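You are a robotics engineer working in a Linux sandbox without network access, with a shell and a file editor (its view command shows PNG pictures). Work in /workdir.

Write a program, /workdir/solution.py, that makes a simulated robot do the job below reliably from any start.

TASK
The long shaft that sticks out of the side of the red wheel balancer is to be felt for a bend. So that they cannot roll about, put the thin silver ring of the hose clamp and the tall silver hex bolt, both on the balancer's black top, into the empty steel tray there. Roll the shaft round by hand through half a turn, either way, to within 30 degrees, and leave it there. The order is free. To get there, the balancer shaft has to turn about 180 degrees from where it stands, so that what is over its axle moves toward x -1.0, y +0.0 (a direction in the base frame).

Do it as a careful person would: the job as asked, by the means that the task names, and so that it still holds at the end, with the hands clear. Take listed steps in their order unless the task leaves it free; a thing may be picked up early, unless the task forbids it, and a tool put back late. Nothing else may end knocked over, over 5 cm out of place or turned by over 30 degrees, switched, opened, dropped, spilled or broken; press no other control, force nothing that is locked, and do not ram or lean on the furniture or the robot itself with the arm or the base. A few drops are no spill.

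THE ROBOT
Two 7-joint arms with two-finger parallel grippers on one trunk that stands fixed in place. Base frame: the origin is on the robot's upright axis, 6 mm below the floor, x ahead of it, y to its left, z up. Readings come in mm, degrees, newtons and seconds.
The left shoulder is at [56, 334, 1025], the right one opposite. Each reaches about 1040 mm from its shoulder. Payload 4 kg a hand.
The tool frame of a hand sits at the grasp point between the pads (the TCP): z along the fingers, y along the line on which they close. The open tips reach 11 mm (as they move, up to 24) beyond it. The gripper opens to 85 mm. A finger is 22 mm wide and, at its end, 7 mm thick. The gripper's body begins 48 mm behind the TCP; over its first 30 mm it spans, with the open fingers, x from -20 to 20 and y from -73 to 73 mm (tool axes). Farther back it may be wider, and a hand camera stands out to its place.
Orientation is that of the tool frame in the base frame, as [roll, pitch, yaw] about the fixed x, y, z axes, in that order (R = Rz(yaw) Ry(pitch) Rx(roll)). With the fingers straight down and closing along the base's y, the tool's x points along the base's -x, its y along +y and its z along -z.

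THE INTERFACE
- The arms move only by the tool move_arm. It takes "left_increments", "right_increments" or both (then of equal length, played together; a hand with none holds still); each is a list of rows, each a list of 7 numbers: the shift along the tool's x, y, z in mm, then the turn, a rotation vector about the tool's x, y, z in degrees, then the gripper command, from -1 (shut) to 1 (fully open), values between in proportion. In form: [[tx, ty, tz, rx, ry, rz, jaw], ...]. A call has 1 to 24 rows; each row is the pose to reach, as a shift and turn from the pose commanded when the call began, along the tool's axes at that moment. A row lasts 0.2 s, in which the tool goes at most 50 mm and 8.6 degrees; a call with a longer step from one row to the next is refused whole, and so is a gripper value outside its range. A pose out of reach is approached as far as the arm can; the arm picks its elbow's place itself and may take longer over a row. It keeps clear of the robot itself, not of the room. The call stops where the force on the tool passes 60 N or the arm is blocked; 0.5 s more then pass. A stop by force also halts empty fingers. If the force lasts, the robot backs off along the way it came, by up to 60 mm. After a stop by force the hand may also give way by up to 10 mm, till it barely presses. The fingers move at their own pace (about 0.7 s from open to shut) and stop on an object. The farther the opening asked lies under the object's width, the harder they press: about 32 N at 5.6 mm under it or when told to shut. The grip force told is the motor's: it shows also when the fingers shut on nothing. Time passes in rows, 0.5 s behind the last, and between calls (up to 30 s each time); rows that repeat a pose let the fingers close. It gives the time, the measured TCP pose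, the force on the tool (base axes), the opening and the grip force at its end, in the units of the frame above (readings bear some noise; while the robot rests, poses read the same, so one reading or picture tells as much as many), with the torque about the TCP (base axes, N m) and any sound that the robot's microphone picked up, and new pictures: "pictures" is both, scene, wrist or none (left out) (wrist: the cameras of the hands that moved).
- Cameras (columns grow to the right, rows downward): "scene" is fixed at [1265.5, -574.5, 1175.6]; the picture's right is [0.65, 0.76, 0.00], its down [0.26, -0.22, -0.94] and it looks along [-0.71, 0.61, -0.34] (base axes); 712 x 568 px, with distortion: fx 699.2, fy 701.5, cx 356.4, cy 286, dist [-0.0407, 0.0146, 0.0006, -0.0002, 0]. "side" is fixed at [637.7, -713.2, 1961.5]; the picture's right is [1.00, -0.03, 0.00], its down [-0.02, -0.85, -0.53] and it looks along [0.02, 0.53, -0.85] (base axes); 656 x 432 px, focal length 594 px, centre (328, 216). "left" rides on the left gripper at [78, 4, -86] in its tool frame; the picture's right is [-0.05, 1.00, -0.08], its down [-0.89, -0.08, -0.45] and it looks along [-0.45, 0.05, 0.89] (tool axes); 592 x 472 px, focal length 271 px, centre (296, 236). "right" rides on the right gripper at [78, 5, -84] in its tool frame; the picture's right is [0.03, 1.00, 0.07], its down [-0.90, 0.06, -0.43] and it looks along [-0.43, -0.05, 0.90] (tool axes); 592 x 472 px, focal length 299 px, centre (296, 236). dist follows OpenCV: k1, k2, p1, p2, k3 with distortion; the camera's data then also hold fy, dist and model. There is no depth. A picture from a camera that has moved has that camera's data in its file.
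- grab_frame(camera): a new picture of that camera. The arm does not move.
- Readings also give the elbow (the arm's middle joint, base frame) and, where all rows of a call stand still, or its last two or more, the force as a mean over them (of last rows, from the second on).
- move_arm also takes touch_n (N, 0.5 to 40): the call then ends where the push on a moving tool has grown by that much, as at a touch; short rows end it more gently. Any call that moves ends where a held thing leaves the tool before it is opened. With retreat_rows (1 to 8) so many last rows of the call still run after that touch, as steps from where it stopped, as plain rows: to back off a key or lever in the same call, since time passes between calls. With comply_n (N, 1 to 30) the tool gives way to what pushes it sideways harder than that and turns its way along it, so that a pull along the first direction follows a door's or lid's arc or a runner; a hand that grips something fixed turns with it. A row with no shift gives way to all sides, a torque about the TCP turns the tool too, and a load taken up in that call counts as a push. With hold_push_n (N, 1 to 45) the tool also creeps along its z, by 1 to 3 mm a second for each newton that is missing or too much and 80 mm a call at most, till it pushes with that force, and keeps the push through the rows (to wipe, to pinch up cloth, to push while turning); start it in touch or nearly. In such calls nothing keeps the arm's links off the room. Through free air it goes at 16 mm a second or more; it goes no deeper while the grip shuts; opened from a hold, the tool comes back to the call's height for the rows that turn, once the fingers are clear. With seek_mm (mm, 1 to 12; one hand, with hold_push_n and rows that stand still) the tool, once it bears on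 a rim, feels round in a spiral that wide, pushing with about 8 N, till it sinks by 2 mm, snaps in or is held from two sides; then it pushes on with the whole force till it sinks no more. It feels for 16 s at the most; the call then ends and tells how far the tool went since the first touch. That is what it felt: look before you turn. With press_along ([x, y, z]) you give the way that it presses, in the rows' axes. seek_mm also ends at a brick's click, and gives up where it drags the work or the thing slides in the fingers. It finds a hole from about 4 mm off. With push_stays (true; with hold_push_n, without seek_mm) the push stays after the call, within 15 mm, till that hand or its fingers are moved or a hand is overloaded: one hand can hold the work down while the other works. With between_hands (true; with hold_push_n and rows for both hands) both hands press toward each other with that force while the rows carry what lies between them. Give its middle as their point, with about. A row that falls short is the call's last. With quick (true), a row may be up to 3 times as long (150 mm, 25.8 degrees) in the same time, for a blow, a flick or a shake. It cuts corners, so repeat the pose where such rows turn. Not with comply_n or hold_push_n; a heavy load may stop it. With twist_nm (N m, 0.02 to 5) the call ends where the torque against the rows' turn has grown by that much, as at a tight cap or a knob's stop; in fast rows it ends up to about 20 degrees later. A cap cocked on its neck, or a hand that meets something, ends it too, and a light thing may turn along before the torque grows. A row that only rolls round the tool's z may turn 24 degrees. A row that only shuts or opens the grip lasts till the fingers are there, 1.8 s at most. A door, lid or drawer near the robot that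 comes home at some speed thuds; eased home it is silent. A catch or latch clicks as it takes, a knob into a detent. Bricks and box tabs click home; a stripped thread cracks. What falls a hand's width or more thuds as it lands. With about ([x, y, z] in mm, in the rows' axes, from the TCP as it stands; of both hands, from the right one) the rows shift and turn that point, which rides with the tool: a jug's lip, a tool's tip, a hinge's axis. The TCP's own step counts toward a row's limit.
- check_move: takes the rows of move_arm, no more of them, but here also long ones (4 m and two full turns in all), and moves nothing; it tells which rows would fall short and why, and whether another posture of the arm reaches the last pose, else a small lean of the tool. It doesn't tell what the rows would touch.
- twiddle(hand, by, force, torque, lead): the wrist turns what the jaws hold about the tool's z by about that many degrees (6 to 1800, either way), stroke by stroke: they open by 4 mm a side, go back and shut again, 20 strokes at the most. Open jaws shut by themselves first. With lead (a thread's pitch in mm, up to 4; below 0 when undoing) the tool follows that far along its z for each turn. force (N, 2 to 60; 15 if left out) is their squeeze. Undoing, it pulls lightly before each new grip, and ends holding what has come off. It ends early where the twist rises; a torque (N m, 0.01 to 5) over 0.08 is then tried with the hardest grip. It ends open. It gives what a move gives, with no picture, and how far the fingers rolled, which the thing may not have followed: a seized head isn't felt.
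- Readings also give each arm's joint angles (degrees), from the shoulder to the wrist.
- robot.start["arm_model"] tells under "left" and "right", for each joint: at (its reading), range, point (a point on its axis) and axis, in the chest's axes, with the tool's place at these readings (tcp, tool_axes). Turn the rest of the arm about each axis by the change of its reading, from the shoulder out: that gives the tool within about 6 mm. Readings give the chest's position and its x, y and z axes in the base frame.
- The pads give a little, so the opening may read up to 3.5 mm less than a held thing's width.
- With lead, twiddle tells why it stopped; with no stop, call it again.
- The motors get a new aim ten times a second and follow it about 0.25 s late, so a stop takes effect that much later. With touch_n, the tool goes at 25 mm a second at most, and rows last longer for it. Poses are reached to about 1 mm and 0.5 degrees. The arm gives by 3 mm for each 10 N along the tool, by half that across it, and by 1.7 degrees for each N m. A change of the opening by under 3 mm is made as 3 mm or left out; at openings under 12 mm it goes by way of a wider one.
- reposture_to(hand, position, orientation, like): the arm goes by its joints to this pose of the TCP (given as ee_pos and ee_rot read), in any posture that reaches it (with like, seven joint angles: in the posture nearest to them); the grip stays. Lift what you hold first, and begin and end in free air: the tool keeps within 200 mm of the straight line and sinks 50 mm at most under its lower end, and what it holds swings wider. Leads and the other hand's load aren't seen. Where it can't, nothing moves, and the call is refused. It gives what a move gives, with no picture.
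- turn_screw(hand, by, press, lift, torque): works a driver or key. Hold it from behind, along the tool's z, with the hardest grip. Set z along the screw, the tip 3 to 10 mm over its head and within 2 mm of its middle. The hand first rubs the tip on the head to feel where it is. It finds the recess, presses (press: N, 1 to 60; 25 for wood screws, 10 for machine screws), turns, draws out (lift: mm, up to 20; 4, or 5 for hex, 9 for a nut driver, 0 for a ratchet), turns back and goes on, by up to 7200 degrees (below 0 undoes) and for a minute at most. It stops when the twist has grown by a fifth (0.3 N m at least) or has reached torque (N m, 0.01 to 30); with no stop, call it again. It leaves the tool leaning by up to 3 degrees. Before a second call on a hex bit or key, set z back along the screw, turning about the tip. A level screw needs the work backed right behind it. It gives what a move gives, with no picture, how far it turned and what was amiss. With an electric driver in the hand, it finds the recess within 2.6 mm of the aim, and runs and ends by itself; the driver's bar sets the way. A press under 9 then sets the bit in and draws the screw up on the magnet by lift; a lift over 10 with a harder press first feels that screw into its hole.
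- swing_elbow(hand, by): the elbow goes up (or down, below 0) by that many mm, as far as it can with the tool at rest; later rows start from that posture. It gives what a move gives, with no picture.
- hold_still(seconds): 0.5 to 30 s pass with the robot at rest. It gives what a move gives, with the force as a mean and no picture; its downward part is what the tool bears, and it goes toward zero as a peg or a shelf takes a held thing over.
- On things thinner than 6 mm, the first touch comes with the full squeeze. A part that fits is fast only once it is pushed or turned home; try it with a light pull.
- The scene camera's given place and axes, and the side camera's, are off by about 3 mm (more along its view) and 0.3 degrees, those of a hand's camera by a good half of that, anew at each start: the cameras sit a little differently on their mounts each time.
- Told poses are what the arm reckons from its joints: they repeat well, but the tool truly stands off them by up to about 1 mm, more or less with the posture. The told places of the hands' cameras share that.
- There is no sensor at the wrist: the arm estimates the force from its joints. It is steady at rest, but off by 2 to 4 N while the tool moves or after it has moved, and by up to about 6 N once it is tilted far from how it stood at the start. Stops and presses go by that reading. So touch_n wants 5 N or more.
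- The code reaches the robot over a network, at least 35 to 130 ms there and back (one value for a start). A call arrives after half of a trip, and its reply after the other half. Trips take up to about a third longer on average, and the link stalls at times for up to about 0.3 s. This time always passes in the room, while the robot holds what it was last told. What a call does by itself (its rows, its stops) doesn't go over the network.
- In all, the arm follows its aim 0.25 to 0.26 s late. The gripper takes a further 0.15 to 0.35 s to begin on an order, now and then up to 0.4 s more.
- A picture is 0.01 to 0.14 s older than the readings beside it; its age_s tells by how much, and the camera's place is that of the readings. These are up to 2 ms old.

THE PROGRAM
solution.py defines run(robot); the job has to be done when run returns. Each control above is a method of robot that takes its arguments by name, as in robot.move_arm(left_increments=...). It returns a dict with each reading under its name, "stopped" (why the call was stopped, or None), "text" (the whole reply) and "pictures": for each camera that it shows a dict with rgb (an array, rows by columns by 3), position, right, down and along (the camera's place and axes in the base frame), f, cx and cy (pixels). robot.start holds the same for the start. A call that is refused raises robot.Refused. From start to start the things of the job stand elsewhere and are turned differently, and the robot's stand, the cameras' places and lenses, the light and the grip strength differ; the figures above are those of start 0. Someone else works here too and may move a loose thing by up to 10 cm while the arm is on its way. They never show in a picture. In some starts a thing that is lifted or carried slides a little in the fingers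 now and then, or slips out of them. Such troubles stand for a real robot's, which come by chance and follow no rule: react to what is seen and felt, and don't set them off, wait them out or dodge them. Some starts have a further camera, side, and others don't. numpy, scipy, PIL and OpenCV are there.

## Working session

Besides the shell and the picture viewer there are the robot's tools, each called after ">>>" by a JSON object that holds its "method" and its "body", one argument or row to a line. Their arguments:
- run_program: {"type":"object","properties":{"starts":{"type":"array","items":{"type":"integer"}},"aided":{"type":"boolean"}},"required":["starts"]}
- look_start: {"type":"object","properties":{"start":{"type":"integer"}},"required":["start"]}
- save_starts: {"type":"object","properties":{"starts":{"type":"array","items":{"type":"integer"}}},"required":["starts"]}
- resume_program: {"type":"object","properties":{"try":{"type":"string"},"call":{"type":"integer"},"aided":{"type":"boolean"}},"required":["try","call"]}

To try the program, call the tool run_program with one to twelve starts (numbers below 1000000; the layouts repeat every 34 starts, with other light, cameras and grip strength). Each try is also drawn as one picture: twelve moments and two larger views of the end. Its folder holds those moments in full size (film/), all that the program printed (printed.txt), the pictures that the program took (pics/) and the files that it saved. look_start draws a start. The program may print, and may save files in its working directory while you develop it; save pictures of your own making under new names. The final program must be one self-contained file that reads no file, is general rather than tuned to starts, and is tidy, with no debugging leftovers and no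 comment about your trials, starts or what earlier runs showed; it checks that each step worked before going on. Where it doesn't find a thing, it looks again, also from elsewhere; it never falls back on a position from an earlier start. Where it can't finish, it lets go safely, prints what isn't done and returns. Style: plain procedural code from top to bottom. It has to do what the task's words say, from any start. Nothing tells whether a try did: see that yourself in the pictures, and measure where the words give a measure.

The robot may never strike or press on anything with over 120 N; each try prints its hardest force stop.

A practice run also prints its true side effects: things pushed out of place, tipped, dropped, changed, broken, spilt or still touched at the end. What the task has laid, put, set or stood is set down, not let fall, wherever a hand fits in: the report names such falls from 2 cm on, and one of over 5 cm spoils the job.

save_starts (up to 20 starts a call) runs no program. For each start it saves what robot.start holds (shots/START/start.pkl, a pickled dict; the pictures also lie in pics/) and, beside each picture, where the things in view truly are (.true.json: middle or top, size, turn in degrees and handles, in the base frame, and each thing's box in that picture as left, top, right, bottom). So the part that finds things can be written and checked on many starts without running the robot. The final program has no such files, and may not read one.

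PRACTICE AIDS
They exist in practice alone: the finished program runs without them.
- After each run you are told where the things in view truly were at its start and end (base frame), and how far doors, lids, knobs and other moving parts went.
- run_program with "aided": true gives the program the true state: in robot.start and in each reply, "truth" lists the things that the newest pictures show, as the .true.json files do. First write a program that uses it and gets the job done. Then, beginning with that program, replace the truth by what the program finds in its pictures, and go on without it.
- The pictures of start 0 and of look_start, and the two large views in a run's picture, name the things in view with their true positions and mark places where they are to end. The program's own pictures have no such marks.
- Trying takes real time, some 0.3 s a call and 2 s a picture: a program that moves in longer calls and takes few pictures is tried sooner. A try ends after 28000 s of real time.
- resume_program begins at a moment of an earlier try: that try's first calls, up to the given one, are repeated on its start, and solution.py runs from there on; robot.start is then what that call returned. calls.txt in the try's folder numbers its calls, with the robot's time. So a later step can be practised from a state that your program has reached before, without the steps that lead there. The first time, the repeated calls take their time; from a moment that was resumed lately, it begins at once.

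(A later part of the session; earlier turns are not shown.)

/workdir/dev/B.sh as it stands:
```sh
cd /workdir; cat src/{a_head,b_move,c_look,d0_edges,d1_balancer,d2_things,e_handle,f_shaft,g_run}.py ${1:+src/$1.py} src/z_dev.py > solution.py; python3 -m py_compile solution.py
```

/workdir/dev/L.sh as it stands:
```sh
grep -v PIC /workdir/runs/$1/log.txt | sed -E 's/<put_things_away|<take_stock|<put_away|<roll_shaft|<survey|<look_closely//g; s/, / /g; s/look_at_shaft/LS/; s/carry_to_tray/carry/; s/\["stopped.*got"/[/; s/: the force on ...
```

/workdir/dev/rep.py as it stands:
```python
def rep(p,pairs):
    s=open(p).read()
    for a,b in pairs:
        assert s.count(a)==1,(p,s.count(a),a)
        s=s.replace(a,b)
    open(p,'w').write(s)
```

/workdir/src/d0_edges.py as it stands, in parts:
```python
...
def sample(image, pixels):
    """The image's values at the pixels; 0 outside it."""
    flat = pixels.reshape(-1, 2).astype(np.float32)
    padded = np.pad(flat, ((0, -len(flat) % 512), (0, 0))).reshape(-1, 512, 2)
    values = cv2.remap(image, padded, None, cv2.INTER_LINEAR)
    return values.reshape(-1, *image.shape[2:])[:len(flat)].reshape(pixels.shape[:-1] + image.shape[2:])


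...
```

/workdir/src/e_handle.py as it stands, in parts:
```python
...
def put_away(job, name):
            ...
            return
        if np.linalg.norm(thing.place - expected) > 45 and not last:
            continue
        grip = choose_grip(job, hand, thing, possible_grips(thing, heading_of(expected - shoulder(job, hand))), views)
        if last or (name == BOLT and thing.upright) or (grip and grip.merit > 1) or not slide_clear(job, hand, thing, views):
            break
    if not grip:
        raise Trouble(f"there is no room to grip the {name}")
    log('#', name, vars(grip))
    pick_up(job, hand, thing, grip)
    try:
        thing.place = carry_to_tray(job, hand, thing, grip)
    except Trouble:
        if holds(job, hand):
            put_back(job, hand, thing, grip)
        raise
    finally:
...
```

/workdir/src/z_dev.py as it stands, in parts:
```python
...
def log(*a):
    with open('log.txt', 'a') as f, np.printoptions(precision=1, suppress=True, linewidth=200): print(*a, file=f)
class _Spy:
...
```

>>> {"method": "run_program", "body": {
  "starts": [136,138,143,149],
  "aided": true
}}

```text
start 136: the program ran to its end; ended at 291 s after 139 calls; force stops 0; side effects: none; picture: runs/011_start136/film.png
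truly, at the start (base frame, mm): hose clamp middle [871.0, 145.0, 774.0], turned 178.0 degrees; parts tray middle [647.0, 134.0, 785.0], turned 100.0 degrees; M12 x 50 hex bolt middle [901.0, 4.0, 796.0], turned 136.0 degrees; balancer shaft middle [662.0, -283.0, 681.0], turned to -0.0 degrees (shut 0.0, open 360.0); wheel weight middle [622.0, 288.0, 774.0], turned 3.0 degrees; wheel weight middle [623.0, 336.0, 774.0], turned -11.0 degrees; wheel weight middle [642.0, 381.0, 774.0], turned 6.0 degrees
truly, at the end (base frame, mm): hose clamp middle [654.0, 185.0, 778.0], turned -123.0 degrees; parts tray middle [647.0, 134.0, 785.0], turned 100.0 degrees; M12 x 50 hex bolt middle [657.0, 81.0, 800.0], turned 97.0 degrees; balancer shaft middle [662.0, -283.0, 680.0], turned to 169.7 degrees (shut 0.0, open 360.0); wheel weight middle [623.0, 336.0, 774.0], turned -11.0 degrees; wheel weight middle [642.0, 381.0, 774.0], turned 6.0 degrees; wheel weight middle [629.0, 423.0, 774.0], turned 5.0 degrees
truly, parts that move: balancer shaft turns from 0 (shut) to 360 (open) degrees: -0 at the start, -0 to 169.7 on the way, 169.7 at the end; balancer calibrate button slides from 0 (shut) to 4 (open) mm: -0 at the start, -0 to -0 on the way, -0 at the end; balancer spin button slides from 0 (shut) to 4 (open) mm: -0 at the start, -0 to -0 on the way, -0 at the end; balancer mode switch turns from 0 (shut) to 90 (open) degrees: -0 at the start, -0 to -0 on the way, -0 at the end; balancer power switch turns from 0 (shut) to 90 (open) degrees: 0 at the start, 0 to 0 on the way, 0 at the end

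start 138: the program crashed; ended at 139 s after 70 calls; force stops 0; side effects: none; picture: runs/011_start138/film.png
truly, at the start (base frame, mm): hose clamp middle [605.0, -413.0, 770.0], turned -177.0 degrees; parts tray middle [453.0, -535.0, 782.0], turned 38.0 degrees; M12 x 50 hex bolt middle [784.0, -616.0, 793.0], turned 172.0 degrees; balancer shaft middle [208.0, -834.0, 677.0], turned to -0.0 degrees (shut 0.0, open 360.0); wheel weight middle [496.0, -343.0, 771.0], turned -31.0 degrees; pin punch middle [503.0, -698.0, 770.0], turned 13.0 degrees; wheel weight middle [554.0, -319.0, 770.0], turned -51.0 degrees; wheel weight middle [588.0, -292.0, 770.0], turned -37.0 degrees; wheel weight middle [623.0, -238.0, 770.0], turned -38.0 degrees
truly, at the end (base frame, mm): hose clamp middle [506.0, -517.0, 774.0], turned 159.0 degrees; parts tray middle [453.0, -535.0, 782.0], turned 38.0 degrees; M12 x 50 hex bolt middle [784.0, -616.0, 793.0], turned 172.0 degrees; balancer shaft middle [208.0, -834.0, 677.0], turned to -0.0 degrees (shut 0.0, open 360.0); wheel weight middle [796.0, -691.0, 770.0], turned -25.0 degrees; wheel weight middle [760.0, -750.0, 770.0], turned -22.0 degrees; wheel weight middle [702.0, -776.0, 770.0], turned -58.0 degrees; balancer spin button middle [837.0, -636.0, 1021.0], slid to -0.0 (shut 0.0, open 4.0); pin punch middle [503.0, -698.0, 770.0], turned 13.0 degrees; wheel weight middle [657.0, -844.0, 770.0], turned -30.0 degrees; balancer calibrate button middle [887.0, -574.0, 1021.0], slid to -0.0 (shut 0.0, open 4.0); balancer mode switch middle [948.0, -494.0, 1022.0], turned to 0.0 degrees (shut 0.0, open 90.0); wheel weight middle [554.0, -319.0, 770.0], turned -51.0 degrees; wheel weight middle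 [496.0, -343.0, 771.0], turned -31.0 degrees; wheel weight middle [588.0, -292.0, 770.0], turned -37.0 degrees; balancer power switch middle [1011.0, -416.0, 1022.0], turned to -0.0 degrees (shut 0.0, open 90.0)
truly, parts that move: balancer shaft turns from 0 (shut) to 360 (open) degrees: -0 at the start, -0 to -0 on the way, -0 at the end; balancer calibrate button slides from 0 (shut) to 4 (open) mm: -0 at the start, -0 to -0 on the way, -0 at the end; balancer spin button slides from 0 (shut) to 4 (open) mm: -0 at the start, -0 to -0 on the way, -0 at the end; balancer mode switch turns from 0 (shut) to 90 (open) degrees: 0 at the start, 0 to 0 on the way, 0 at the end; balancer power switch turns from 0 (shut) to 90 (open) degrees: -0 at the start, -0 to -0 on the way, -0 at the end
Traceback (most recent call last):
  File "solution.py", line 1296, in run
    try: _run(_Spy(robot))
         ~~~~^^^^^^^^^^^^^
  File "solution.py", line 1246, in run
    loose = put_things_away(job, job.first_views)
  File "solution.py", line 1140, in put_things_away
    put_away(job, name)
    ~~~~~~~~^^^^^^^^^^^
  File "solution.py", line 1094, in put_away
    grip = choose_grip(job, hand, thing, possible_grips(thing, heading_of(expected - shoulder(job, hand))), views)
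  File "solution.py", line 967, in choose_grip
    grip.merit = min(room, 12) - grip.cost - clutter(views, body[body[:, 2] < 18], thing)
                                             ~~~~~~~^^^^^^^^^^^^^^^^^^^^^^^^^^^^^^^^^^^^^
  File "solution.py", line 867, in clutter
    brightness = np.array([np.where(visible(view, points) > 0.5, sample(view.bright, project(view, points)), np.inf)
                                    ~~~~~~~^^^^^^^^^^^^^^
  File "solution.py", line 494, in visible
    return sample(view.clear, project(view, points)) * past_housing(view, points)
           ~~~~~~^^^^^^^^^^^^^^^^^^^^^^^^^^^^^^^^^^^
  File "solution.py", line 429, in sample
    values = cv2.remap(image, padded, None, cv2.INTER_LINEAR)
cv2.error: OpenCV(4.12.0) /io/opencv/modules/imgproc/src/imgwarp.cpp:1703: error: (-215:Assertion failed) !_map1.empty() in function 'remap'

start 143: the program ran to its end; ended at 315 s after 145 calls; force stops 0; side effects: none; picture: runs/011_start143/film.png
truly, at the start (base frame, mm): hose clamp middle [690.0, 655.0, 763.0], turned -179.0 degrees; parts tray middle [649.0, 329.0, 776.0], turned 98.0 degrees; M12 x 50 hex bolt middle [841.0, 390.0, 786.0], turned -142.0 degrees; balancer shaft middle [679.0, -92.0, 670.0], turned to -0.0 degrees (shut 0.0, open 360.0); wheel weight middle [561.0, 588.0, 764.0], turned 4.0 degrees; wheel weight middle [568.0, 633.0, 764.0], turned 3.0 degrees; wheel weight middle [577.0, 538.0, 764.0], turned -8.0 degrees; wheel weight middle [572.0, 488.0, 764.0], turned 7.0 degrees
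truly, at the end (base frame, mm): hose clamp middle [656.0, 275.0, 768.0], turned 144.0 degrees; parts tray middle [649.0, 329.0, 776.0], turned 98.0 degrees; M12 x 50 hex bolt middle [661.0, 387.0, 790.0], turned -174.0 degrees; balancer shaft middle [679.0, -92.0, 670.0], turned to 184.7 degrees (shut 0.0, open 360.0); blue fender cloth middle [320.0, -631.0, 1211.0], its own corners [[342.0, -821.0, 1073.0], [331.0, -519.0, 1027.0], [302.0, -478.0, 957.0], [309.0, -789.0, 959.0]], 8% lying open; wheel weight middle [572.0, 488.0, 764.0], turned 7.0 degrees; wheel weight middle [577.0, 538.0, 764.0], turned -8.0 degrees; wheel weight middle [561.0, 588.0, 764.0], turned 4.0 degrees
truly, parts that move: balancer shaft turns from 0 (shut) to 360 (open) degrees: -0 at the start, -0.1 to 184.7 on the way, 184.7 at the end; balancer calibrate button slides from 0 (shut) to 4 (open) mm: -0 at the start, -0 to -0 on the way, -0 at the end; balancer spin button slides from 0 (shut) to 4 (open) mm: -0 at the start, -0 to -0 on the way, -0 at the end; balancer mode switch turns from 0 (shut) to 90 (open) degrees: 0 at the start, 0 to 0 on the way, 0 at the end; balancer power switch turns from 0 (shut) to 90 (open) degrees: 0 at the start, 0 to 0 on the way, 0 at the end

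start 149: the program crashed; ended at 130 s after 70 calls; force stops 0; side effects: none; picture: runs/011_start149/film.png
truly, at the start (base frame, mm): hose clamp middle [215.0, 753.0, 774.0], turned -90.0 degrees; parts tray middle [316.0, 580.0, 785.0], turned 138.0 degrees; M12 x 50 hex bolt middle [412.0, 736.0, 796.0], turned -119.0 degrees; balancer shaft middle [644.0, 295.0, 680.0], turned to -0.0 degrees (shut 0.0, open 360.0); wheel weight middle [143.0, 629.0, 774.0], turned 44.0 degrees; wheel weight middle [115.0, 674.0, 774.0], turned 37.0 degrees; wheel weight middle [84.0, 719.0, 774.0], turned 54.0 degrees; wheel weight middle [61.0, 761.0, 774.0], turned 50.0 degrees; balancer calibrate button middle [436.0, 993.0, 1024.0], slid to -0.0 (shut 0.0, open 4.0); balancer spin button middle [494.0, 938.0, 1024.0], slid to -0.0 (shut 0.0, open 4.0)
truly, at the end (base frame, mm): hose clamp middle [307.0, 610.0, 778.0], turned -121.0 degrees; parts tray middle [316.0, 580.0, 785.0], turned 138.0 degrees; M12 x 50 hex bolt middle [412.0, 736.0, 796.0], turned -119.0 degrees; balancer shaft middle [644.0, 295.0, 680.0], turned to -0.0 degrees (shut 0.0, open 360.0); pin punch middle [549.0, 611.0, 773.0], turned 20.0 degrees; wheel weight middle [143.0, 629.0, 774.0], turned 44.0 degrees; wheel weight middle [642.0, 800.0, 773.0], turned 27.0 degrees; wheel weight middle [115.0, 674.0, 774.0], turned 37.0 degrees; wheel weight middle [530.0, 899.0, 774.0], turned 59.0 degrees; wheel weight middle [598.0, 856.0, 773.0], turned 59.0 degrees; wheel weight middle [691.0, 728.0, 774.0], turned 55.0 degrees; balancer spin button middle [494.0, 938.0, 1024.0], slid to -0.0 (shut 0.0, open 4.0); wheel weight middle [84.0, 719.0, 774.0], turned 54.0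 degrees; balancer calibrate button middle [436.0, 993.0, 1024.0], slid to -0.0 (shut 0.0, open 4.0); wheel weight middle [61.0, 761.0, 774.0], turned 50.0 degrees
truly, parts that move: balancer shaft turns from 0 (shut) to 360 (open) degrees: -0 at the start, -0 to -0 on the way, -0 at the end; balancer calibrate button slides from 0 (shut) to 4 (open) mm: -0 at the start, -0 to -0 on the way, -0 at the end; balancer spin button slides from 0 (shut) to 4 (open) mm: -0 at the start, -0 to -0 on the way, -0 at the end
Traceback (most recent call last):
  File "solution.py", line 1296, in run
    try: _run(_Spy(robot))
         ~~~~^^^^^^^^^^^^^
  File "solution.py", line 1246, in run
    loose = put_things_away(job, job.first_views)
  File "solution.py", line 1140, in put_things_away
    put_away(job, name)
    ~~~~~~~~^^^^^^^^^^^
  File "solution.py", line 1094, in put_away
    grip = choose_grip(job, hand, thing, possible_grips(thing, heading_of(expected - shoulder(job, hand))), views)
  File "solution.py", line 967, in choose_grip
    grip.merit = min(room, 12) - grip.cost - clutter(views, body[body[:, 2] < 18], thing)
                                             ~~~~~~~^^^^^^^^^^^^^^^^^^^^^^^^^^^^^^^^^^^^^
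  File "solution.py", line 867, in clutter
    brightness = np.array([np.where(visible(view, points) > 0.5, sample(view.bright, project(view, points)), np.inf)
                                    ~~~~~~~^^^^^^^^^^^^^^
  File "solution.py", line 494, in visible
    return sample(view.clear, project(view, points)) * past_housing(view, points)
           ~~~~~~^^^^^^^^^^^^^^^^^^^^^^^^^^^^^^^^^^^
  File "solution.py", line 429, in sample
    values = cv2.remap(image, padded, None, cv2.INTER_LINEAR)
cv2.error: OpenCV(4.12.0) /io/opencv/modules/imgproc/src/imgwarp.cpp:1703: error: (-215:Assertion failed) !_map1.empty() in function 'remap'
```

```bash
cd /workdir/dev && python3 - <<'E'
from rep import rep
rep('../src/d0_edges.py',[("(0, -len(flat) % 512)","(0, 512 - len(flat) % 512)")])
rep('../src/z_dev.py',[("print(*a, file=f)","print(*[round(x, 2) if isinstance(x, float) else x for x in a], file=f)")])
rep('../src/e_handle.py',[("log('#', name, vars(grip))","log('# grip', name, grip.place, float(grip.heading), grip.tilt, grip.opening, float(grip.cost), float(grip.merit))")])
E
grep -h -E '^#|cpu' ../runs/011_start136/log.txt | cut -c1-150; bash B.sh x_topple
```

```text
# search 0.3476666705880554 [ 665.5 -273.5  772.5   -1.3]
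# fit 0.525376915645743 [-4.9  1.5 -4.  -0.6]
# tray 0.8556119820076579 -27.845864952741852 405.01162579629033 33.5 102.25000000000001 236.0 153.0
# ring 0.8190550202139166 199.5 423.5 0.0 20.5
# standing 0.47003472605282787 [229.5 284.    0.    0. ]
# ring 0.8490093478808257 199.5 424.0 0.0 20.5
# hose clamp {'place': array([192.1, 425.5,  24.7]), 'axes': array([[ 0.8, -0.2,  0.5],
# moved? hose clamp 1.0 0.856007983620794
# moved? tray 0.49207988 0.7737534540183933
# ring 0.7436732252660502 -21.0 460.0 4.0 20.5
# standing 0.41941595825061545 [230. 284.   0.   0.]
# bolt {'place': array([225.2, 285.7,  40.1]), 'axes': array([[ 0.7, -0.3,  0.6],
# moved? bolt 1.0 0.42362130756309185
# moved? tray 0.41124392 0.7238440141924037
# standing 0.443259640481158 [-17.5 352.5   4.    0. ]
# shaft 0.5182889879109785 [1.2 0.  1.  0. ]
# roll 9.017211 169.5
# tray 0.8543883697774566 -28.0 405.0 33.5 102.2 236.0 153.0
# ring 0.6568618084294418 -20.5 460.0 4.5 20.25
# standing 0.4333251448659184 [-17.5 352.5   4.    0. ]
cpu 36.799126688
```

>>> {"method": "run_program", "body": {
  "starts": [137,138,139,140,141,142,149,154],
  "aided": true
}}

```text
start 137: the program ran to its end; ended at 242 s after 124 calls; force stops 0; side effects: none; picture: runs/012_start137/film.png
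truly, at the start (base frame, mm): hose clamp middle [667.0, 342.0, 763.0], turned 134.0 degrees; parts tray middle [693.0, 145.0, 774.0], turned 179.0 degrees; M12 x 50 hex bolt middle [943.0, 133.0, 786.0], turned 58.0 degrees; balancer shaft middle [634.0, -308.0, 670.0], turned to -0.0 degrees (shut 0.0, open 360.0); wheel weight middle [582.0, 298.0, 763.0], turned 0.0 degrees; wheel weight middle [580.0, 353.0, 763.0], turned -10.0 degrees; wheel weight middle [592.0, 399.0, 763.0], turned -2.0 degrees
truly, at the end (base frame, mm): hose clamp middle [634.0, 146.0, 767.0], turned 159.0 degrees; parts tray middle [693.0, 145.0, 774.0], turned 179.0 degrees; M12 x 50 hex bolt middle [750.0, 143.0, 790.0], turned 83.0 degrees; balancer shaft middle [634.0, -308.0, 670.0], turned to -0.0 degrees (shut 0.0, open 360.0); wheel weight middle [580.0, 353.0, 763.0], turned -10.0 degrees; wheel weight middle [582.0, 298.0, 763.0], turned 0.0 degrees; wheel weight middle [592.0, 399.0, 763.0], turned -2.0 degrees; wheel weight middle [596.0, 443.0, 763.0], turned -5.0 degrees
truly, parts that move: balancer shaft turns from 0 (shut) to 360 (open) degrees: -0 at the start, -0 to -0 on the way, -0 at the end; balancer calibrate button slides from 0 (shut) to 4 (open) mm: -0 at the start, -0 to -0 on the way, -0 at the end; balancer spin button slides from 0 (shut) to 4 (open) mm: -0 at the start, -0 to -0 on the way, -0 at the end; balancer mode switch turns from 0 (shut) to 90 (open) degrees: -0 at the start, -0 to -0 on the way, -0 at the end; balancer power switch turns from 0 (shut) to 90 (open) degrees: 0 at the start, 0 to 0 on the way, 0 at the end

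start 138: the program ran to its end; ended at 968 s after 446 calls; force stops 0; side effects: none; picture: runs/012_start138/film.png
truly, at the start (base frame, mm): hose clamp middle [605.0, -413.0, 770.0], turned -177.0 degrees; parts tray middle [453.0, -535.0, 782.0], turned 38.0 degrees; M12 x 50 hex bolt middle [784.0, -616.0, 793.0], turned 172.0 degrees; balancer shaft middle [208.0, -834.0, 677.0], turned to -0.0 degrees (shut 0.0, open 360.0); wheel weight middle [496.0, -343.0, 771.0], turned -31.0 degrees; pin punch middle [503.0, -698.0, 770.0], turned 13.0 degrees; wheel weight middle [554.0, -319.0, 770.0], turned -51.0 degrees; wheel weight middle [588.0, -292.0, 770.0], turned -37.0 degrees; wheel weight middle [623.0, -238.0, 770.0], turned -38.0 degrees
truly, at the end (base frame, mm): hose clamp middle [493.0, -503.0, 774.0], turned 179.0 degrees; parts tray middle [453.0, -535.0, 782.0], turned 38.0 degrees; M12 x 50 hex bolt middle [797.0, -610.0, 793.0], turned -162.0 degrees; balancer shaft middle [208.0, -834.0, 677.0], turned to -0.0 degrees (shut 0.0, open 360.0); wheel weight middle [496.0, -343.0, 771.0], turned -31.0 degrees; wheel weight middle [554.0, -319.0, 770.0], turned -51.0 degrees; wheel weight middle [588.0, -292.0, 770.0], turned -37.0 degrees; wheel weight middle [623.0, -238.0, 770.0], turned -38.0 degrees
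truly, parts that move: balancer shaft turns from 0 (shut) to 360 (open) degrees: -0 at the start, -0 to -0 on the way, -0 at the end; balancer calibrate button slides from 0 (shut) to 4 (open) mm: -0 at the start, -0 to -0 on the way, -0 at the end; balancer spin button slides from 0 (shut) to 4 (open) mm: -0 at the start, -0 to -0 on the way, -0 at the end; balancer mode switch turns from 0 (shut) to 90 (open) degrees: 0 at the start, 0 to 0 on the way, 0 at the end; balancer power switch turns from 0 (shut) to 90 (open) degrees: -0 at the start, -0 to -0 on the way, -0 at the end
Looking again, since there is no room to grip the bolt.
Looking again, since there is no room to grip the bolt.
Looking again, since the bolt is no longer where it was.
Looking again, since there is no room to grip the bolt.
Looking again, since there is no room to grip the bolt.
Looking again, since the bolt is no longer where it was.
Looking again, since there is no room to grip the bolt.
Looking again, since there is no room to grip the bolt.
Looking again, since there is no room to grip the bolt.
Looking again, since there is no room to grip the bolt.
Looking again, since the bolt is no longer where it was.
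Looking again, since there is no room to grip the bolt.
Looking again, since there is no room to grip the bolt.
Looking again, since the bolt is no longer where it was.
Looking again, since there is no room to grip the bolt.
Looking again, since there is no room to grip the bolt.
Not done: the bolt is not seen in the tray.

start 139: the program ran to its end; ended at 239 s after 125 calls; force stops 0; side effects: none; picture: runs/012_start139/film.png
truly, at the start (base frame, mm): hose clamp middle [640.0, 286.0, 772.0], turned -78.0 degrees; parts tray middle [669.0, 51.0, 784.0], turned -166.0 degrees; M12 x 50 hex bolt middle [938.0, 20.0, 794.0], turned -108.0 degrees; balancer shaft middle [703.0, -390.0, 678.0], turned to -0.0 degrees (shut 0.0, open 360.0); wheel weight middle [576.0, 166.0, 772.0], turned 11.0 degrees; wheel weight middle [573.0, 223.0, 772.0], turned 1.0 degrees; wheel weight middle [577.0, 263.0, 772.0], turned 10.0 degrees; wheel weight middle [576.0, 306.0, 772.0], turned 5.0 degrees
truly, at the end (base frame, mm): hose clamp middle [642.0, 39.0, 776.0], turned -120.0 degrees; parts tray middle [669.0, 51.0, 784.0], turned -166.0 degrees; M12 x 50 hex bolt middle [725.0, 45.0, 798.0], turned -130.0 degrees; balancer shaft middle [703.0, -390.0, 678.0], turned to -0.0 degrees (shut 0.0, open 360.0); wheel weight middle [576.0, 306.0, 772.0], turned 5.0 degrees; wheel weight middle [577.0, 263.0, 772.0], turned 10.0 degrees; wheel weight middle [573.0, 223.0, 772.0], turned 1.0 degrees; wheel weight middle [576.0, 166.0, 772.0], turned 11.0 degrees
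truly, parts that move: balancer shaft turns from 0 (shut) to 360 (open) degrees: -0 at the start, -0 to -0 on the way, -0 at the end; balancer calibrate button slides from 0 (shut) to 4 (open) mm: -0 at the start, -0 to -0 on the way, -0 at the end; balancer mode switch turns from 0 (shut) to 90 (open) degrees: 0 at the start, 0 to 0 on the way, 0 at the end; balancer spin button slides from 0 (shut) to 4 (open) mm: -0 at the start, -0 to -0 on the way, -0 at the end; balancer power switch turns from 0 (shut) to 90 (open) degrees: 0 at the start, 0 to 0 on the way, 0 at the end

start 140: the program ran to its end; ended at 230 s after 124 calls; force stops 0; side effects: none; picture: runs/012_start140/film.png
truly, at the start (base frame, mm): hose clamp middle [823.0, 225.0, 758.0], turned -57.0 degrees; parts tray middle [630.0, 174.0, 771.0], turned 110.0 degrees; M12 x 50 hex bolt middle [898.0, 203.0, 782.0], turned 171.0 degrees; balancer shaft middle [668.0, -253.0, 666.0], turned to -0.0 degrees (shut 0.0, open 360.0); wheel weight middle [526.0, 339.0, 759.0], turned 4.0 degrees; wheel weight middle [557.0, 391.0, 759.0], turned -2.0 degrees; wheel weight middle [550.0, 441.0, 759.0], turned 5.0 degrees; wheel weight middle [544.0, 483.0, 760.0], turned 2.0 degrees
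truly, at the end (base frame, mm): hose clamp middle [671.0, 127.0, 762.0], turned -32.0 degrees; parts tray middle [630.0, 174.0, 771.0], turned 110.0 degrees; M12 x 50 hex bolt middle [629.0, 231.0, 786.0], turned 111.0 degrees; balancer shaft middle [668.0, -253.0, 666.0], turned to -0.0 degrees (shut 0.0, open 360.0); wheel weight middle [526.0, 339.0, 759.0], turned 4.0 degrees; wheel weight middle [557.0, 391.0, 759.0], turned -2.0 degrees; wheel weight middle [550.0, 441.0, 759.0], turned 5.0 degrees; wheel weight middle [544.0, 483.0, 760.0], turned 2.0 degrees
truly, parts that move: balancer shaft turns from 0 (shut) to 360 (open) degrees: -0 at the start, -0 to -0 on the way, -0 at the end; balancer calibrate button slides from 0 (shut) to 4 (open) mm: -0 at the start, -0 to -0 on the way, -0 at the end; balancer spin button slides from 0 (shut) to 4 (open) mm: -0 at the start, -0 to -0 on the way, -0 at the end; balancer mode switch turns from 0 (shut) to 90 (open) degrees: 0 at the start, 0 to 0 on the way, 0 at the end; balancer power switch turns from 0 (shut) to 90 (open) degrees: 0 at the start, 0 to 0 on the way, 0 at the end

start 141: the program ran to its end; ended at 606 s after 301 calls; force stops 0; side effects: none; picture: runs/012_start141/film.png
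truly, at the start (base frame, mm): hose clamp middle [862.0, 114.0, 763.0], turned -9.0 degrees; parts tray middle [646.0, 66.0, 774.0], turned 90.0 degrees; M12 x 50 hex bolt middle [961.0, 115.0, 786.0], turned -21.0 degrees; balancer shaft middle [664.0, -298.0, 670.0], turned to -0.0 degrees (shut 0.0, open 360.0); wheel weight middle [616.0, 271.0, 764.0], turned 0.0 degrees; wheel weight middle [636.0, 324.0, 763.0], turned -13.0 degrees; wheel weight middle [646.0, 370.0, 763.0], turned -1.0 degrees; wheel weight middle [647.0, 417.0, 764.0], turned -4.0 degrees
truly, at the end (base frame, mm): hose clamp middle [647.0, 124.0, 767.0], turned 24.0 degrees; parts tray middle [622.0, 67.0, 774.0], turned 87.0 degrees; M12 x 50 hex bolt middle [642.0, 8.0, 768.0], turned 149.0 degrees; balancer shaft middle [664.0, -298.0, 670.0], turned to -0.0 degrees (shut 0.0, open 360.0); wheel weight middle [616.0, 271.0, 764.0], turned 0.0 degrees; wheel weight middle [636.0, 324.0, 763.0], turned -13.0 degrees; wheel weight middle [646.0, 370.0, 763.0], turned -1.0 degrees; wheel weight middle [647.0, 417.0, 764.0], turned -4.0 degrees
truly, parts that move: balancer shaft turns from 0 (shut) to 360 (open) degrees: -0 at the start, -0 to -0 on the way, -0 at the end; balancer calibrate button slides from 0 (shut) to 4 (open) mm: -0 at the start, -0 to -0 on the way, -0 at the end; balancer spin button slides from 0 (shut) to 4 (open) mm: -0 at the start, -0 to -0 on the way, -0 at the end; balancer mode switch turns from 0 (shut) to 90 (open) degrees: 0 at the start, 0 to 0 on the way, 0 at the end
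Looking again, since the left arm stopped in row 19 (left hand): the held thing left the tool; the commanded pose is now the measured one.
Looking again, since the right arm stopped in row 7 (right hand): the held thing left the tool; the commanded pose is now the measured one.
Looking again, since the bolt is no longer where it was.
Looking again, since the bolt is not in the fingers.
Looking again, since the bolt is not seen in the tray.

start 142: the program ran to its end; ended at 219 s after 122 calls; force stops 0; side effects: none; picture: runs/012_start142/film.png
truly, at the start (base frame, mm): hose clamp middle [716.0, 327.0, 760.0], turned -138.0 degrees; parts tray middle [672.0, 138.0, 771.0], turned 76.0 degrees; M12 x 50 hex bolt middle [869.0, 179.0, 783.0], turned 29.0 degrees; balancer shaft middle [672.0, -276.0, 667.0], turned to -0.0 degrees (shut 0.0, open 360.0); wheel weight middle [603.0, 312.0, 761.0], turned 3.0 degrees; pin punch middle [806.0, -37.0, 759.0], turned -17.0 degrees; wheel weight middle [620.0, 359.0, 761.0], turned -16.0 degrees; wheel weight middle [641.0, 408.0, 761.0], turned 2.0 degrees; wheel weight middle [649.0, 456.0, 761.0], turned -1.0 degrees
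truly, at the end (base frame, mm): hose clamp middle [682.0, 191.0, 764.0], turned -141.0 degrees; parts tray middle [672.0, 138.0, 771.0], turned 76.0 degrees; M12 x 50 hex bolt middle [676.0, 84.0, 787.0], turned 41.0 degrees; balancer shaft middle [672.0, -276.0, 667.0], turned to -0.0 degrees (shut 0.0, open 360.0); wheel weight middle [603.0, 312.0, 761.0], turned 3.0 degrees; wheel weight middle [620.0, 359.0, 761.0], turned -16.0 degrees; wheel weight middle [641.0, 408.0, 761.0], turned 2.0 degrees; wheel weight middle [649.0, 456.0, 761.0], turned -1.0 degrees
truly, parts that move: balancer shaft turns from 0 (shut) to 360 (open) degrees: -0 at the start, -0 to -0 on the way, -0 at the end; balancer calibrate button slides from 0 (shut) to 4 (open) mm: -0 at the start, -0 to -0 on the way, -0 at the end; balancer spin button slides from 0 (shut) to 4 (open) mm: -0 at the start, -0 to -0 on the way, -0 at the end; balancer mode switch turns from 0 (shut) to 90 (open) degrees: -0 at the start, -0 to -0 on the way, -0 at the end; balancer power switch turns from 0 (shut) to 90 (open) degrees: 0 at the start, 0 to 0 on the way, 0 at the end

start 149: the program ran to its end; ended at 457 s after 221 calls; force stops 0; side effects: none; picture: runs/012_start149/film.png
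truly, at the start (base frame, mm): hose clamp middle [215.0, 753.0, 774.0], turned -90.0 degrees; parts tray middle [316.0, 580.0, 785.0], turned 138.0 degrees; M12 x 50 hex bolt middle [412.0, 736.0, 796.0], turned -119.0 degrees; balancer shaft middle [644.0, 295.0, 680.0], turned to -0.0 degrees (shut 0.0, open 360.0); wheel weight middle [143.0, 629.0, 774.0], turned 44.0 degrees; wheel weight middle [115.0, 674.0, 774.0], turned 37.0 degrees; wheel weight middle [84.0, 719.0, 774.0], turned 54.0 degrees; wheel weight middle [61.0, 761.0, 774.0], turned 50.0 degrees; balancer calibrate button middle [436.0, 993.0, 1024.0], slid to -0.0 (shut 0.0, open 4.0); balancer spin button middle [494.0, 938.0, 1024.0], slid to -0.0 (shut 0.0, open 4.0)
truly, at the end (base frame, mm): hose clamp middle [308.0, 610.0, 778.0], turned -108.0 degrees; parts tray middle [316.0, 580.0, 785.0], turned 138.0 degrees; M12 x 50 hex bolt middle [371.0, 560.0, 779.0], turned -54.0 degrees; balancer shaft middle [644.0, 295.0, 680.0], turned to -0.0 degrees (shut 0.0, open 360.0); pin punch middle [549.0, 611.0, 773.0], turned 20.0 degrees
truly, parts that move: balancer shaft turns from 0 (shut) to 360 (open) degrees: -0 at the start, -0 to -0 on the way, -0 at the end; balancer calibrate button slides from 0 (shut) to 4 (open) mm: -0 at the start, -0 to -0 on the way, -0 at the end; balancer spin button slides from 0 (shut) to 4 (open) mm: -0 at the start, -0 to -0 on the way, -0 at the end
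Looking again, since the fingers did not come down on the hose clamp.

start 154: the program ran to its end; ended at 317 s after 159 calls; force stops 0; side effects: none; picture: runs/012_start154/film.png
truly, at the start (base frame, mm): hose clamp middle [696.0, 346.0, 761.0], turned 137.0 degrees; parts tray middle [661.0, 71.0, 773.0], turned 100.0 degrees; M12 x 50 hex bolt middle [936.0, 108.0, 784.0], turned 69.0 degrees; balancer shaft middle [648.0, -388.0, 668.0], turned to -0.0 degrees (shut 0.0, open 360.0); wheel weight middle [613.0, 238.0, 762.0], turned 2.0 degrees; wheel weight middle [631.0, 291.0, 762.0], turned -17.0 degrees; wheel weight middle [622.0, 336.0, 762.0], turned 2.0 degrees
truly, at the end (base frame, mm): hose clamp middle [674.0, 102.0, 765.0], turned 126.0 degrees; parts tray middle [661.0, 71.0, 773.0], turned 100.0 degrees; M12 x 50 hex bolt middle [690.0, 22.0, 788.0], turned -34.0 degrees; balancer shaft middle [648.0, -388.0, 668.0], turned to -0.0 degrees (shut 0.0, open 360.0); wheel weight middle [622.0, 336.0, 762.0], turned 2.0 degrees; wheel weight middle [625.0, 385.0, 761.0], turned 0.0 degrees; wheel weight middle [631.0, 291.0, 762.0], turned -17.0 degrees; wheel weight middle [613.0, 238.0, 762.0], turned 2.0 degrees
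truly, parts that move: balancer shaft turns from 0 (shut) to 360 (open) degrees: -0 at the start, -0 to -0 on the way, -0 at the end; balancer calibrate button slides from 0 (shut) to 4 (open) mm: -0 at the start, -0 to -0 on the way, -0 at the end; balancer spin button slides from 0 (shut) to 4 (open) mm: -0 at the start, -0 to -0 on the way, -0 at the end; balancer mode switch turns from 0 (shut) to 90 (open) degrees: 0 at the start, 0 to 0 on the way, 0 at the end; balancer power switch turns from 0 (shut) to 90 (open) degrees: 0 at the start, 0 to 0 on the way, 0 at the end
Looking again, since the hose clamp is not in the fingers.
```

```bash
cd /workdir; grep -E '^#' runs/012_start138/log.txt | sed -n 3,32p | cut -c1-110; echo; grep -E '^#|held|leant' runs/012_start141/log.txt | grep -v '# tray' | cut -c1-130; echo; grep -E '^#|slide' runs/012_start149/log.txt | grep -v '# tray'| cut -c1-150
```

```text
# tray 0.82 3.73 374.68 34.5 76.5 254.0 158.0
# ring 0.77 48.0 568.0 -1.5 19.75
# standing 0.39 [311.  521.5   0.    0. ]
# moved? bolt 1.0 0.48
# tray 0.83 3.73 374.18 34.5 76.7 254.0 157.0
# ring 0.77 48.0 567.5 -1.0 19.75
# standing 0.41 [317.5 533.5   0.    0. ]
# ring 0.85 47.0 568.0 -1.0 19.5
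# ring 0.85 11.5 567.5 -2.0 19.5
# grip hose clamp [ 10.5 566.6  23.3] 40.98 5 55 0.34 11.66
# moved? hose clamp 1.0 0.81
# moved? tray 0.5741465 0.75
# ring 0.71 17.0 428.5 5.0 19.5
# standing 0.48 [316.5 533.5   0.    0. ]
# tray 0.81 2.37 374.9 34.5 76.5 254.0 160.0
# ring 0.58 17.5 428.0 4.0 19.25
# standing 0.36 [317.  534.5   0.    0. ]
# lying 0.18 [-112.   544.5    0.     6.5]
# standing 0.47 [317.  533.5   0.    0. ]
# tray 0.83 3.84 374.66 34.5 76.7 254.0 158.0
# ring 0.57 17.5 428.5 4.0 19.25
# standing 0.38 [323.  353.5   0.    0. ]
# standing 0.18 [323.  349.5   0.    0. ]
# lying 0.15 [383.5 427.5   0.  294. ]
# tray 0.82 3.84 374.66 34.5 76.5 254.0 158.0
# ring 0.58 17.0 428.5 4.0 19.5
# standing 0.35 [318. 533.   0.   0.]
# lying 0.14 [351.5 348.    0.  155.5]
# standing 0.48 [317. 534.   0.   0.]
# tray 0.8 3.8 374.67 34.5 76.7 254.0 158.0

# search 0.46 [ 662.5 -287.5  758.    -2.7]
# fit 0.52 [ 2.   1.5 -1.   0.2]
# ring 0.81 176.0 409.0 1.0 19.75
# standing 0.51 [278.5 413.5   0.    0. ]
# moved? bolt 1.0 0.52
# ring 0.79 176.0 409.0 0.5 20.0
# standing 0.56 [266.5 404.5   0.    0. ]
# ring 0.86 176.0 409.0 0.5 20.0
# grip hose clamp [168.6 410.7  24.8] -12.94 30 56 3.34 8.66
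# moved? hose clamp 1.0 0.83
# moved? tray 0.5385229 0.75
# ring 0.75 -15.5 408.0 2.5 21.0
# standing 0.58 [266.5 404.5   0.    0. ]
# grip bolt [261.7 407.5  39.7] -31.95 45 40 10.88 1.12
# moved? bolt 1.0 0.51
97 189.2 l move<travel<carry_to_tray<put_away<put_things_away<put_things_away [667.2, 15.4, 860.5] F [-0.7, -1.0, 3.0] w 0.0 28.3 
# ring 0.69 -38.5 407.0 4.5 20.25
# standing 0.27 [ 83. 283.   0.   0.]
# lying 0.36 [ 65.  260.5   0.  223. ]
# standing 0.14 [ 37. 257.   0.   0.]
# lying 0.43 [ 64.  260.    0.  224.5]
# standing 0.12 [ 71.5 270.    0.    0. ]
# lying 0.38 [ 87.  283.    0.  226.5]
# grip bolt [ 83.  278.7  26.3] 406.5 20 34 4.26 6.0
# moved? bolt 0.999881 0.28
145 286.6 r move<travel<carry_to_tray<put_away<put_things_away<put_things_away [654.7, 2.2, 846.9] F [0.2, -1.4, 1.2] w 0.0 27.6 q
# ring 0.68 -38.5 407.0 3.5 20.5
# standing 0.38 [321. 351.   0.   0.]
# standing 0.27 [327. 351.   0.   0.]
# lying 0.19 [347. 346.   0. 163.]
# ring 0.73 -38.5 407.0 4.0 20.5
# standing 0.29 [324.5 351.5   0.    0. ]
# lying 0.28 [ -2.  238.5   4.  183. ]
# standing 0.29 [322.5 352.    0.    0. ]
# lying 0.2 [347.  345.5   0.  166. ]
# grip bolt [315.8 353.7  38. ] -14.26 60 40 19.11 -7.11
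# moved? bolt 1.0 0.41
# ring 0.68 -38.5 407.0 3.5 20.5
# standing 0.24 [356.5 473.    0.    0. ]
# lying 0.33 [-114.5  226.     4.   -10. ]
# ring 0.73 -38.5 407.0 4.0 20.5
# standing 0.1 [-110.5  295.5    4.     0. ]
# lying 0.28 [ -1.5 238.    4.  182. ]
# standing 0.27 [342.  400.5   0.    0. ]
# lying 0.44 [ 52. 302.   0.  49.]
# standing 0.16 [ 12.5 409.5   4.    0. ]
# lying 0.5 [ 51.5 302.5   0.   49. ]
# standing 0.15 [ 12.5 391.    4.    0. ]
# lying 0.39 [ 62.5 299.5   0.   52. ]
# standing 0.15 [126.5 304.    0.    0. ]
# lying 0.44 [ 94.  307.5   0.   54. ]
# grip bolt [ 90.6 310.   21.8] 324.0 20 78 16.06 -4.06
# moved? bolt 1.0 0.37
# moved? tray 0.41228426 0.85
# standing 0.17 [-33.5 386.5   4.    0. ]
# lying 0.18 [-30.5 289.5   4.  241.5]
# ring 0.69 -38.5 407.0 4.5 20.25
# standing 0.23 [340.  399.5   0.    0. ]
# lying 0.32 [-114.5  225.5    4.   -11.5]

# search 0.41 [635.  302.5 766.5  46.8]
# fit 0.44 [ 0.9  0.5  1.  -0.1]
# ring 0.73 43.0 616.0 0.5 21.0
# standing 0.45 [160. 459.   0.   0.]
# moved? bolt 1.0 0.45
# ring 0.76 40.5 617.0 1.5 19.0
# standing 0.27 [362.  403.5   0.    0. ]
# lying 0.39 [216. 448.   0. 352.]
# ring 0.85 41.0 616.5 1.0 19.5
60 122.1 l set_opening<slide_clear<put_away<put_things_away<put_things_away [242.0, 658.4, 890.5] F [-1.1, 0.1, 1.6] w 0.0 31.7 q [-50, 15, 14, 123, -
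61 123.8 l move<travel<slide_clear<put_away<put_things_away<put_things_away [217.5, 759.8, 875.4] F [-0.3, -1.2, 0.9] w 0.0 31.9 q [-68, 26, 6, 109, -
62 126.8 l lower_to_touch<slide_clear<put_away<put_things_away<put_things_away [217.9, 759.9, 816.9] F [-0.6, -0.1, 1.3] w 0.0 32.5 q [-70, 33, 4, 112
63 130.2 l lower_to_touch<slide_clear<put_away<put_things_away<put_things_away [217.0, 759.5, 797.1] F [-0.5, 0.5, 2.6] w 0.0 32.2 q [-70, 35, 3, 113,
# ring 0.7 18.0 694.0 0.5 19.25
# standing 0.19 [345.5 340.5   0.    0. ]
# lying 0.4 [216.5 447.5   0.  352. ]
# standing 0.1 [202. 442.   0.   0.]
# lying 0.46 [216. 448.   0.  -9.]
# grip bolt [214.6 448.2  24.9] -9.0 5 34 0.34 11.66
# moved? bolt 1.0 0.36
# moved? tray 0.65200895 0.6
# standing 0.13 [ 22. 366.   4.   0.]
# lying 0.35 [  4.  367.5   4.  -10.5]
# ring 0.82 17.5 694.0 0.5 19.75
# grip hose clamp [ 17.5 694.   22.3] 17.68 0 56 1.97 10.03
# moved? hose clamp 1.0 0.76
# moved? tray 0.6421623 0.53
# ring 0.63 1.5 449.5 1.5 21.0
# ring 0.53 2.0 449.0 3.5 20.25
# standing 0.12 [-115.5  354.     0.     0. ]
# lying 0.29 [  4.5 367.5   4.  349. ]
# standing 0.28 [361.5 403.    0.    0. ]
# lying 0.29 [  4.5 367.5   4.  349. ]
# ring 0.51 2.0 449.0 3.0 20.75
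# ring 0.51 2.0 449.0 3.0 20.75
# standing 0.2 [348. 478.   0.   0.]
# lying 0.3 [  4.5 368.    4.  -11.5]
# ring 0.51 2.0 449.5 3.5 20.5
# standing 0.29 [344. 344.   0.   0.]
# lying 0.31 [  4.5 367.5   4.  349. ]
# ring 0.52 2.0 449.0 4.0 20.25
# standing 0.1 [-116.5  357.     0.     0. ]
# lying 0.28 [  4.  368.5   4.  347.5]
# standing 0.23 [343.5 342.5   0.    0. ]
# lying 0.28 [  4.  368.5   4.  347.5]
# ring 0.52 2.0 449.5 3.5 20.5
# ring 0.52 2.0 449.5 3.5 20.5
# standing 0.19 [345. 346.   0.   0.]
# lying 0.31 [  4. 368.   4. 349.]
# ring 0.54 2.0 449.5 3.5 20.5
# standing 0.13 [-97.5 316.    0.    0. ]
# lying 0.31 [  4.5 367.5   4.  349. ]
```

```bash
cd /workdir; sed -E 's/<put_things_away|<take_stock|<put_away|<roll_shaft|<survey|<look_closely//g; s/, / /g; s/ q \[[^]]*\]//' runs/012_start141/log.txt | awk '($1>=90 && $1<=98) || ($1>=136 && $1<=146)' | cut -c1-220; sed -E 's/<put_things_away|<take_stock|<put_away|<roll_shaft|<survey|<look_closely//g; s/, / /g; s/ q \[[^]]*\]//' runs/009_start105/log.txt | grep -E 'pick_up|carry' | tail -14 | cut -c1-220; grep -l "left the tool" runs/*/log.txt; head -c 600 runs/012_start141/calls.txt; ls runs/012_start141
```

```text
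90 PIC left look<look_at [('clamp' [671.0 124.0 767.0] 0) (' tray' [646.0 66.0 774.0] 0) (' bolt' [949.0 106.0 786.0] 0) ('shaft' [664.0 -298.0 670.0] -0.0)]
91 174.1 l set_opening<pick_up [847.5 65.2 862.8] F [-0.7 1.1 0.6] w 39.4 0.0 elbY 474  
92 175.8 l move<travel<pick_up [909.0 133.9 839.3] F [-0.8 -0.5 1.2] w 39.4 0.1 elbY 618  
93 PIC left look<pick_up [('clamp' [671.0 124.0 767.0] 0) (' tray' [646.0 66.0 774.0] 0) (' bolt' [949.0 106.0 786.0] 0) ('shaft' [664.0 -298.0 670.0] -0.0)]
94 180.5 l pick_up [943.5 109.1 795.9] F [-3.1 0.5 0.7] w 39.4 0.1 elbY 586  
95 182.3 l set_opening<pick_up [943.5 109.1 796.1] F [-3.1 0.5 1.0] w 11.6 34.7 elbY 586  
96 184.8 l move<carry_to_tray [943.5 110.2 861.2] F [-2.5 -0.9 -0.5] w 10.5 35.3 elbY 585  
97 189.2 l move<travel<carry_to_tray [667.2 15.4 860.5] F [-0.7 -1.0 3.0] w 0.0 28.3 elbY 685 stopped in row 19 (left hand): the held thing left the tool; the commanded pose is now the 
98 191.0 l set_opening [667.3 15.2 860.7] F [-0.7 -0.8 2.8] w 40.1 0.1 elbY 685  
136 269.6 r set_opening<pick_up [701.5 -116.9 874.2] F [-1.7 0.0 0.7] w 34.0 0.1 elbY -16  
137 271.8 r move<travel<pick_up [760.2 -11.4 842.5] F [-1.5 0.1 1.1] w 34.0 0.1 elbY 21  
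138 PIC right look<pick_up [('clamp' [647.0 124.0 767.0] 0) (' tray' [622.0 67.0 774.0] 0) (' bolt' [765.0 -7.0 765.0] 95) ('shaft' [664.0 -298.0 670.0] -0.0)]
139 274.3 r lower_to_touch<pick_up [760.0 -11.8 799.1] F [-1.4 -0.1 3.1] w 34.0 0.0 elbY 22  
140 278.2 r lower_to_touch<pick_up [759.3 -11.5 782.8] F [-1.8 0.8 4.0] w 34.0 0.7 elbY 23 stopped in row 16 (right hand): the force on the tool changed by as much as was asked; the 
141 279.4 r move<pick_up [760.3 -10.7 786.2] F [-1.2 -1.0 1.0] w 34.0 0.1 elbY 23  
142 280.4 r move<pick_up [759.1 -12.2 783.3] F [-1.3 0.0 1.1] w 34.0 0.0 elbY 23  
143 282.1 r set_opening<pick_up [758.7 -11.8 784.1] F [-1.2 0.9 0.7] w 11.9 35.0 elbY 24  
144 284.6 r move<carry_to_tray [760.1 -11.0 848.5] F [0.2 -0.3 -1.5] w 11.9 34.5 elbY 22  
145 286.6 r move<travel<carry_to_tray [654.7 2.2 846.9] F [0.2 -1.4 1.2] w 0.0 27.6 elbY 6 stopped in row 7 (right hand): the held thing left the tool; the commanded pose is now the 
146 288.4 r set_opening [654.8 2.6 847.1] F [-0.4 -1.4 1.1] w 34.0 0.1 elbY 5  
33 57.4 l set_opening<pick_up [638.0 285.8 789.6] F [-1.3 -0.1 1.2] w 50.1 23.1 elbY 763  
34 59.7 l move<carry_to_tray [639.3 285.0 840.8] F [0.5 -1.5 -0.9] w 49.6 23.4 elbY 766  
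35 63.8 l move<travel<carry_to_tray [640.6 41.6 839.8] F [-1.2 -0.5 0.3] w 49.6 22.2 elbY 648  
36 PIC left look<carry_to_tray [('clamp' [642.0 41.0 821.0] 1) (' tray' [669.0 51.0 784.0] 0) (' bolt' [938.0 20.0 794.0] 0) ('shaft' [703.0 -390.0 678.0] -0.0)]
37 66.1 l lower_to_touch<carry_to_tray [641.2 41.7 810.8] F [-1.5 -0.3 0.4] w 49.6 22.6 elbY 645  
38 70.0 l lower_to_touch<carry_to_tray [641.5 41.3 794.4] F [-0.7 -0.8 0.4] w 49.6 22.4 elbY 642 stopped in row 17 (left hand): the force on the tool changed by as much as was asked; the  
56 95.3 l set_opening<pick_up [811.6 3.0 870.2] F [-1.3 -1.7 1.3] w 40.0 0.0 elbY 493  
57 97.2 l move<travel<pick_up [892.3 36.3 854.8] F [-1.3 -2.7 0.8] w 40.0 0.1 elbY 641  
58 PIC left look<pick_up [('clamp' [643.0 41.0 776.0] 0) (' tray' [669.0 51.0 784.0] 0) (' bolt' [938.0 20.0 794.0] 0) ('shaft' [703.0 -390.0 678.0] -0.0)]
59 101.9 l pick_up [932.7 22.2 811.6] F [-2.2 -1.1 0.9] w 40.0 0.1 elbY 626  
60 103.7 l set_opening<pick_up [932.7 22.3 811.6] F [-2.0 -1.2 0.9] w 12.0 19.2 elbY 626  
61 106.0 l move<carry_to_tray [933.0 21.6 863.9] F [-2.8 -1.2 -0.2] w 11.5 19.3 elbY 629  
62 109.7 l move<travel<carry_to_tray [714.2 61.9 863.2] F [-1.1 -2.9 0.8] w 10.4 17.3 elbY 472  
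63 PIC left look<carry_to_tray [('clamp' [615.0 40.0 776.0] 0) (' tray' [641.0 50.0 784.0] 0) (' bolt' [736.0 69.0 828.0] 52) ('shaft' [703.0 -390.0 678.0] -0.0)]
runs/008_start75/log.txt
runs/008_start84/log.txt
runs/009_start108/log.txt
runs/010_start120/log.txt
runs/012_start141/log.txt
1 8.3 s reposture_to
2 9.5 s move_arm
3 9.6 s grab_frame
4 17.8 s reposture_to
5 19.0 s move_arm
6 19.1 s grab_frame
7 19.3 s grab_frame
8 19.4 s grab_frame
9 19.5 s grab_frame
10 31.3 s move_arm
11 31.4 s grab_frame
12 33.9 s move_arm
13 33.9 s grab_frame
14 36.4 s move_arm
15 36.4 s grab_frame
16 38.5 s move_arm
17 38.6 s grab_frame
18 41.1 s move_arm
19 41.2 s grab_frame
20 43.2 s move_arm
21 43.3 s grab_frame
22 45.3 s move_arm
23 45.4 s grab_frame
24 58.8 s move_arm
25 61.5 s swing_elbow
26 61.6 s grab_frame
27 64.0 s move_arm
28 64.1 s grab_frame
29 66.4 s move_arm
30 67.9 s swing_elbow
calls.txt
film
film.png
log.txt
pics
printed.txt
solution.py
views.pkl
```

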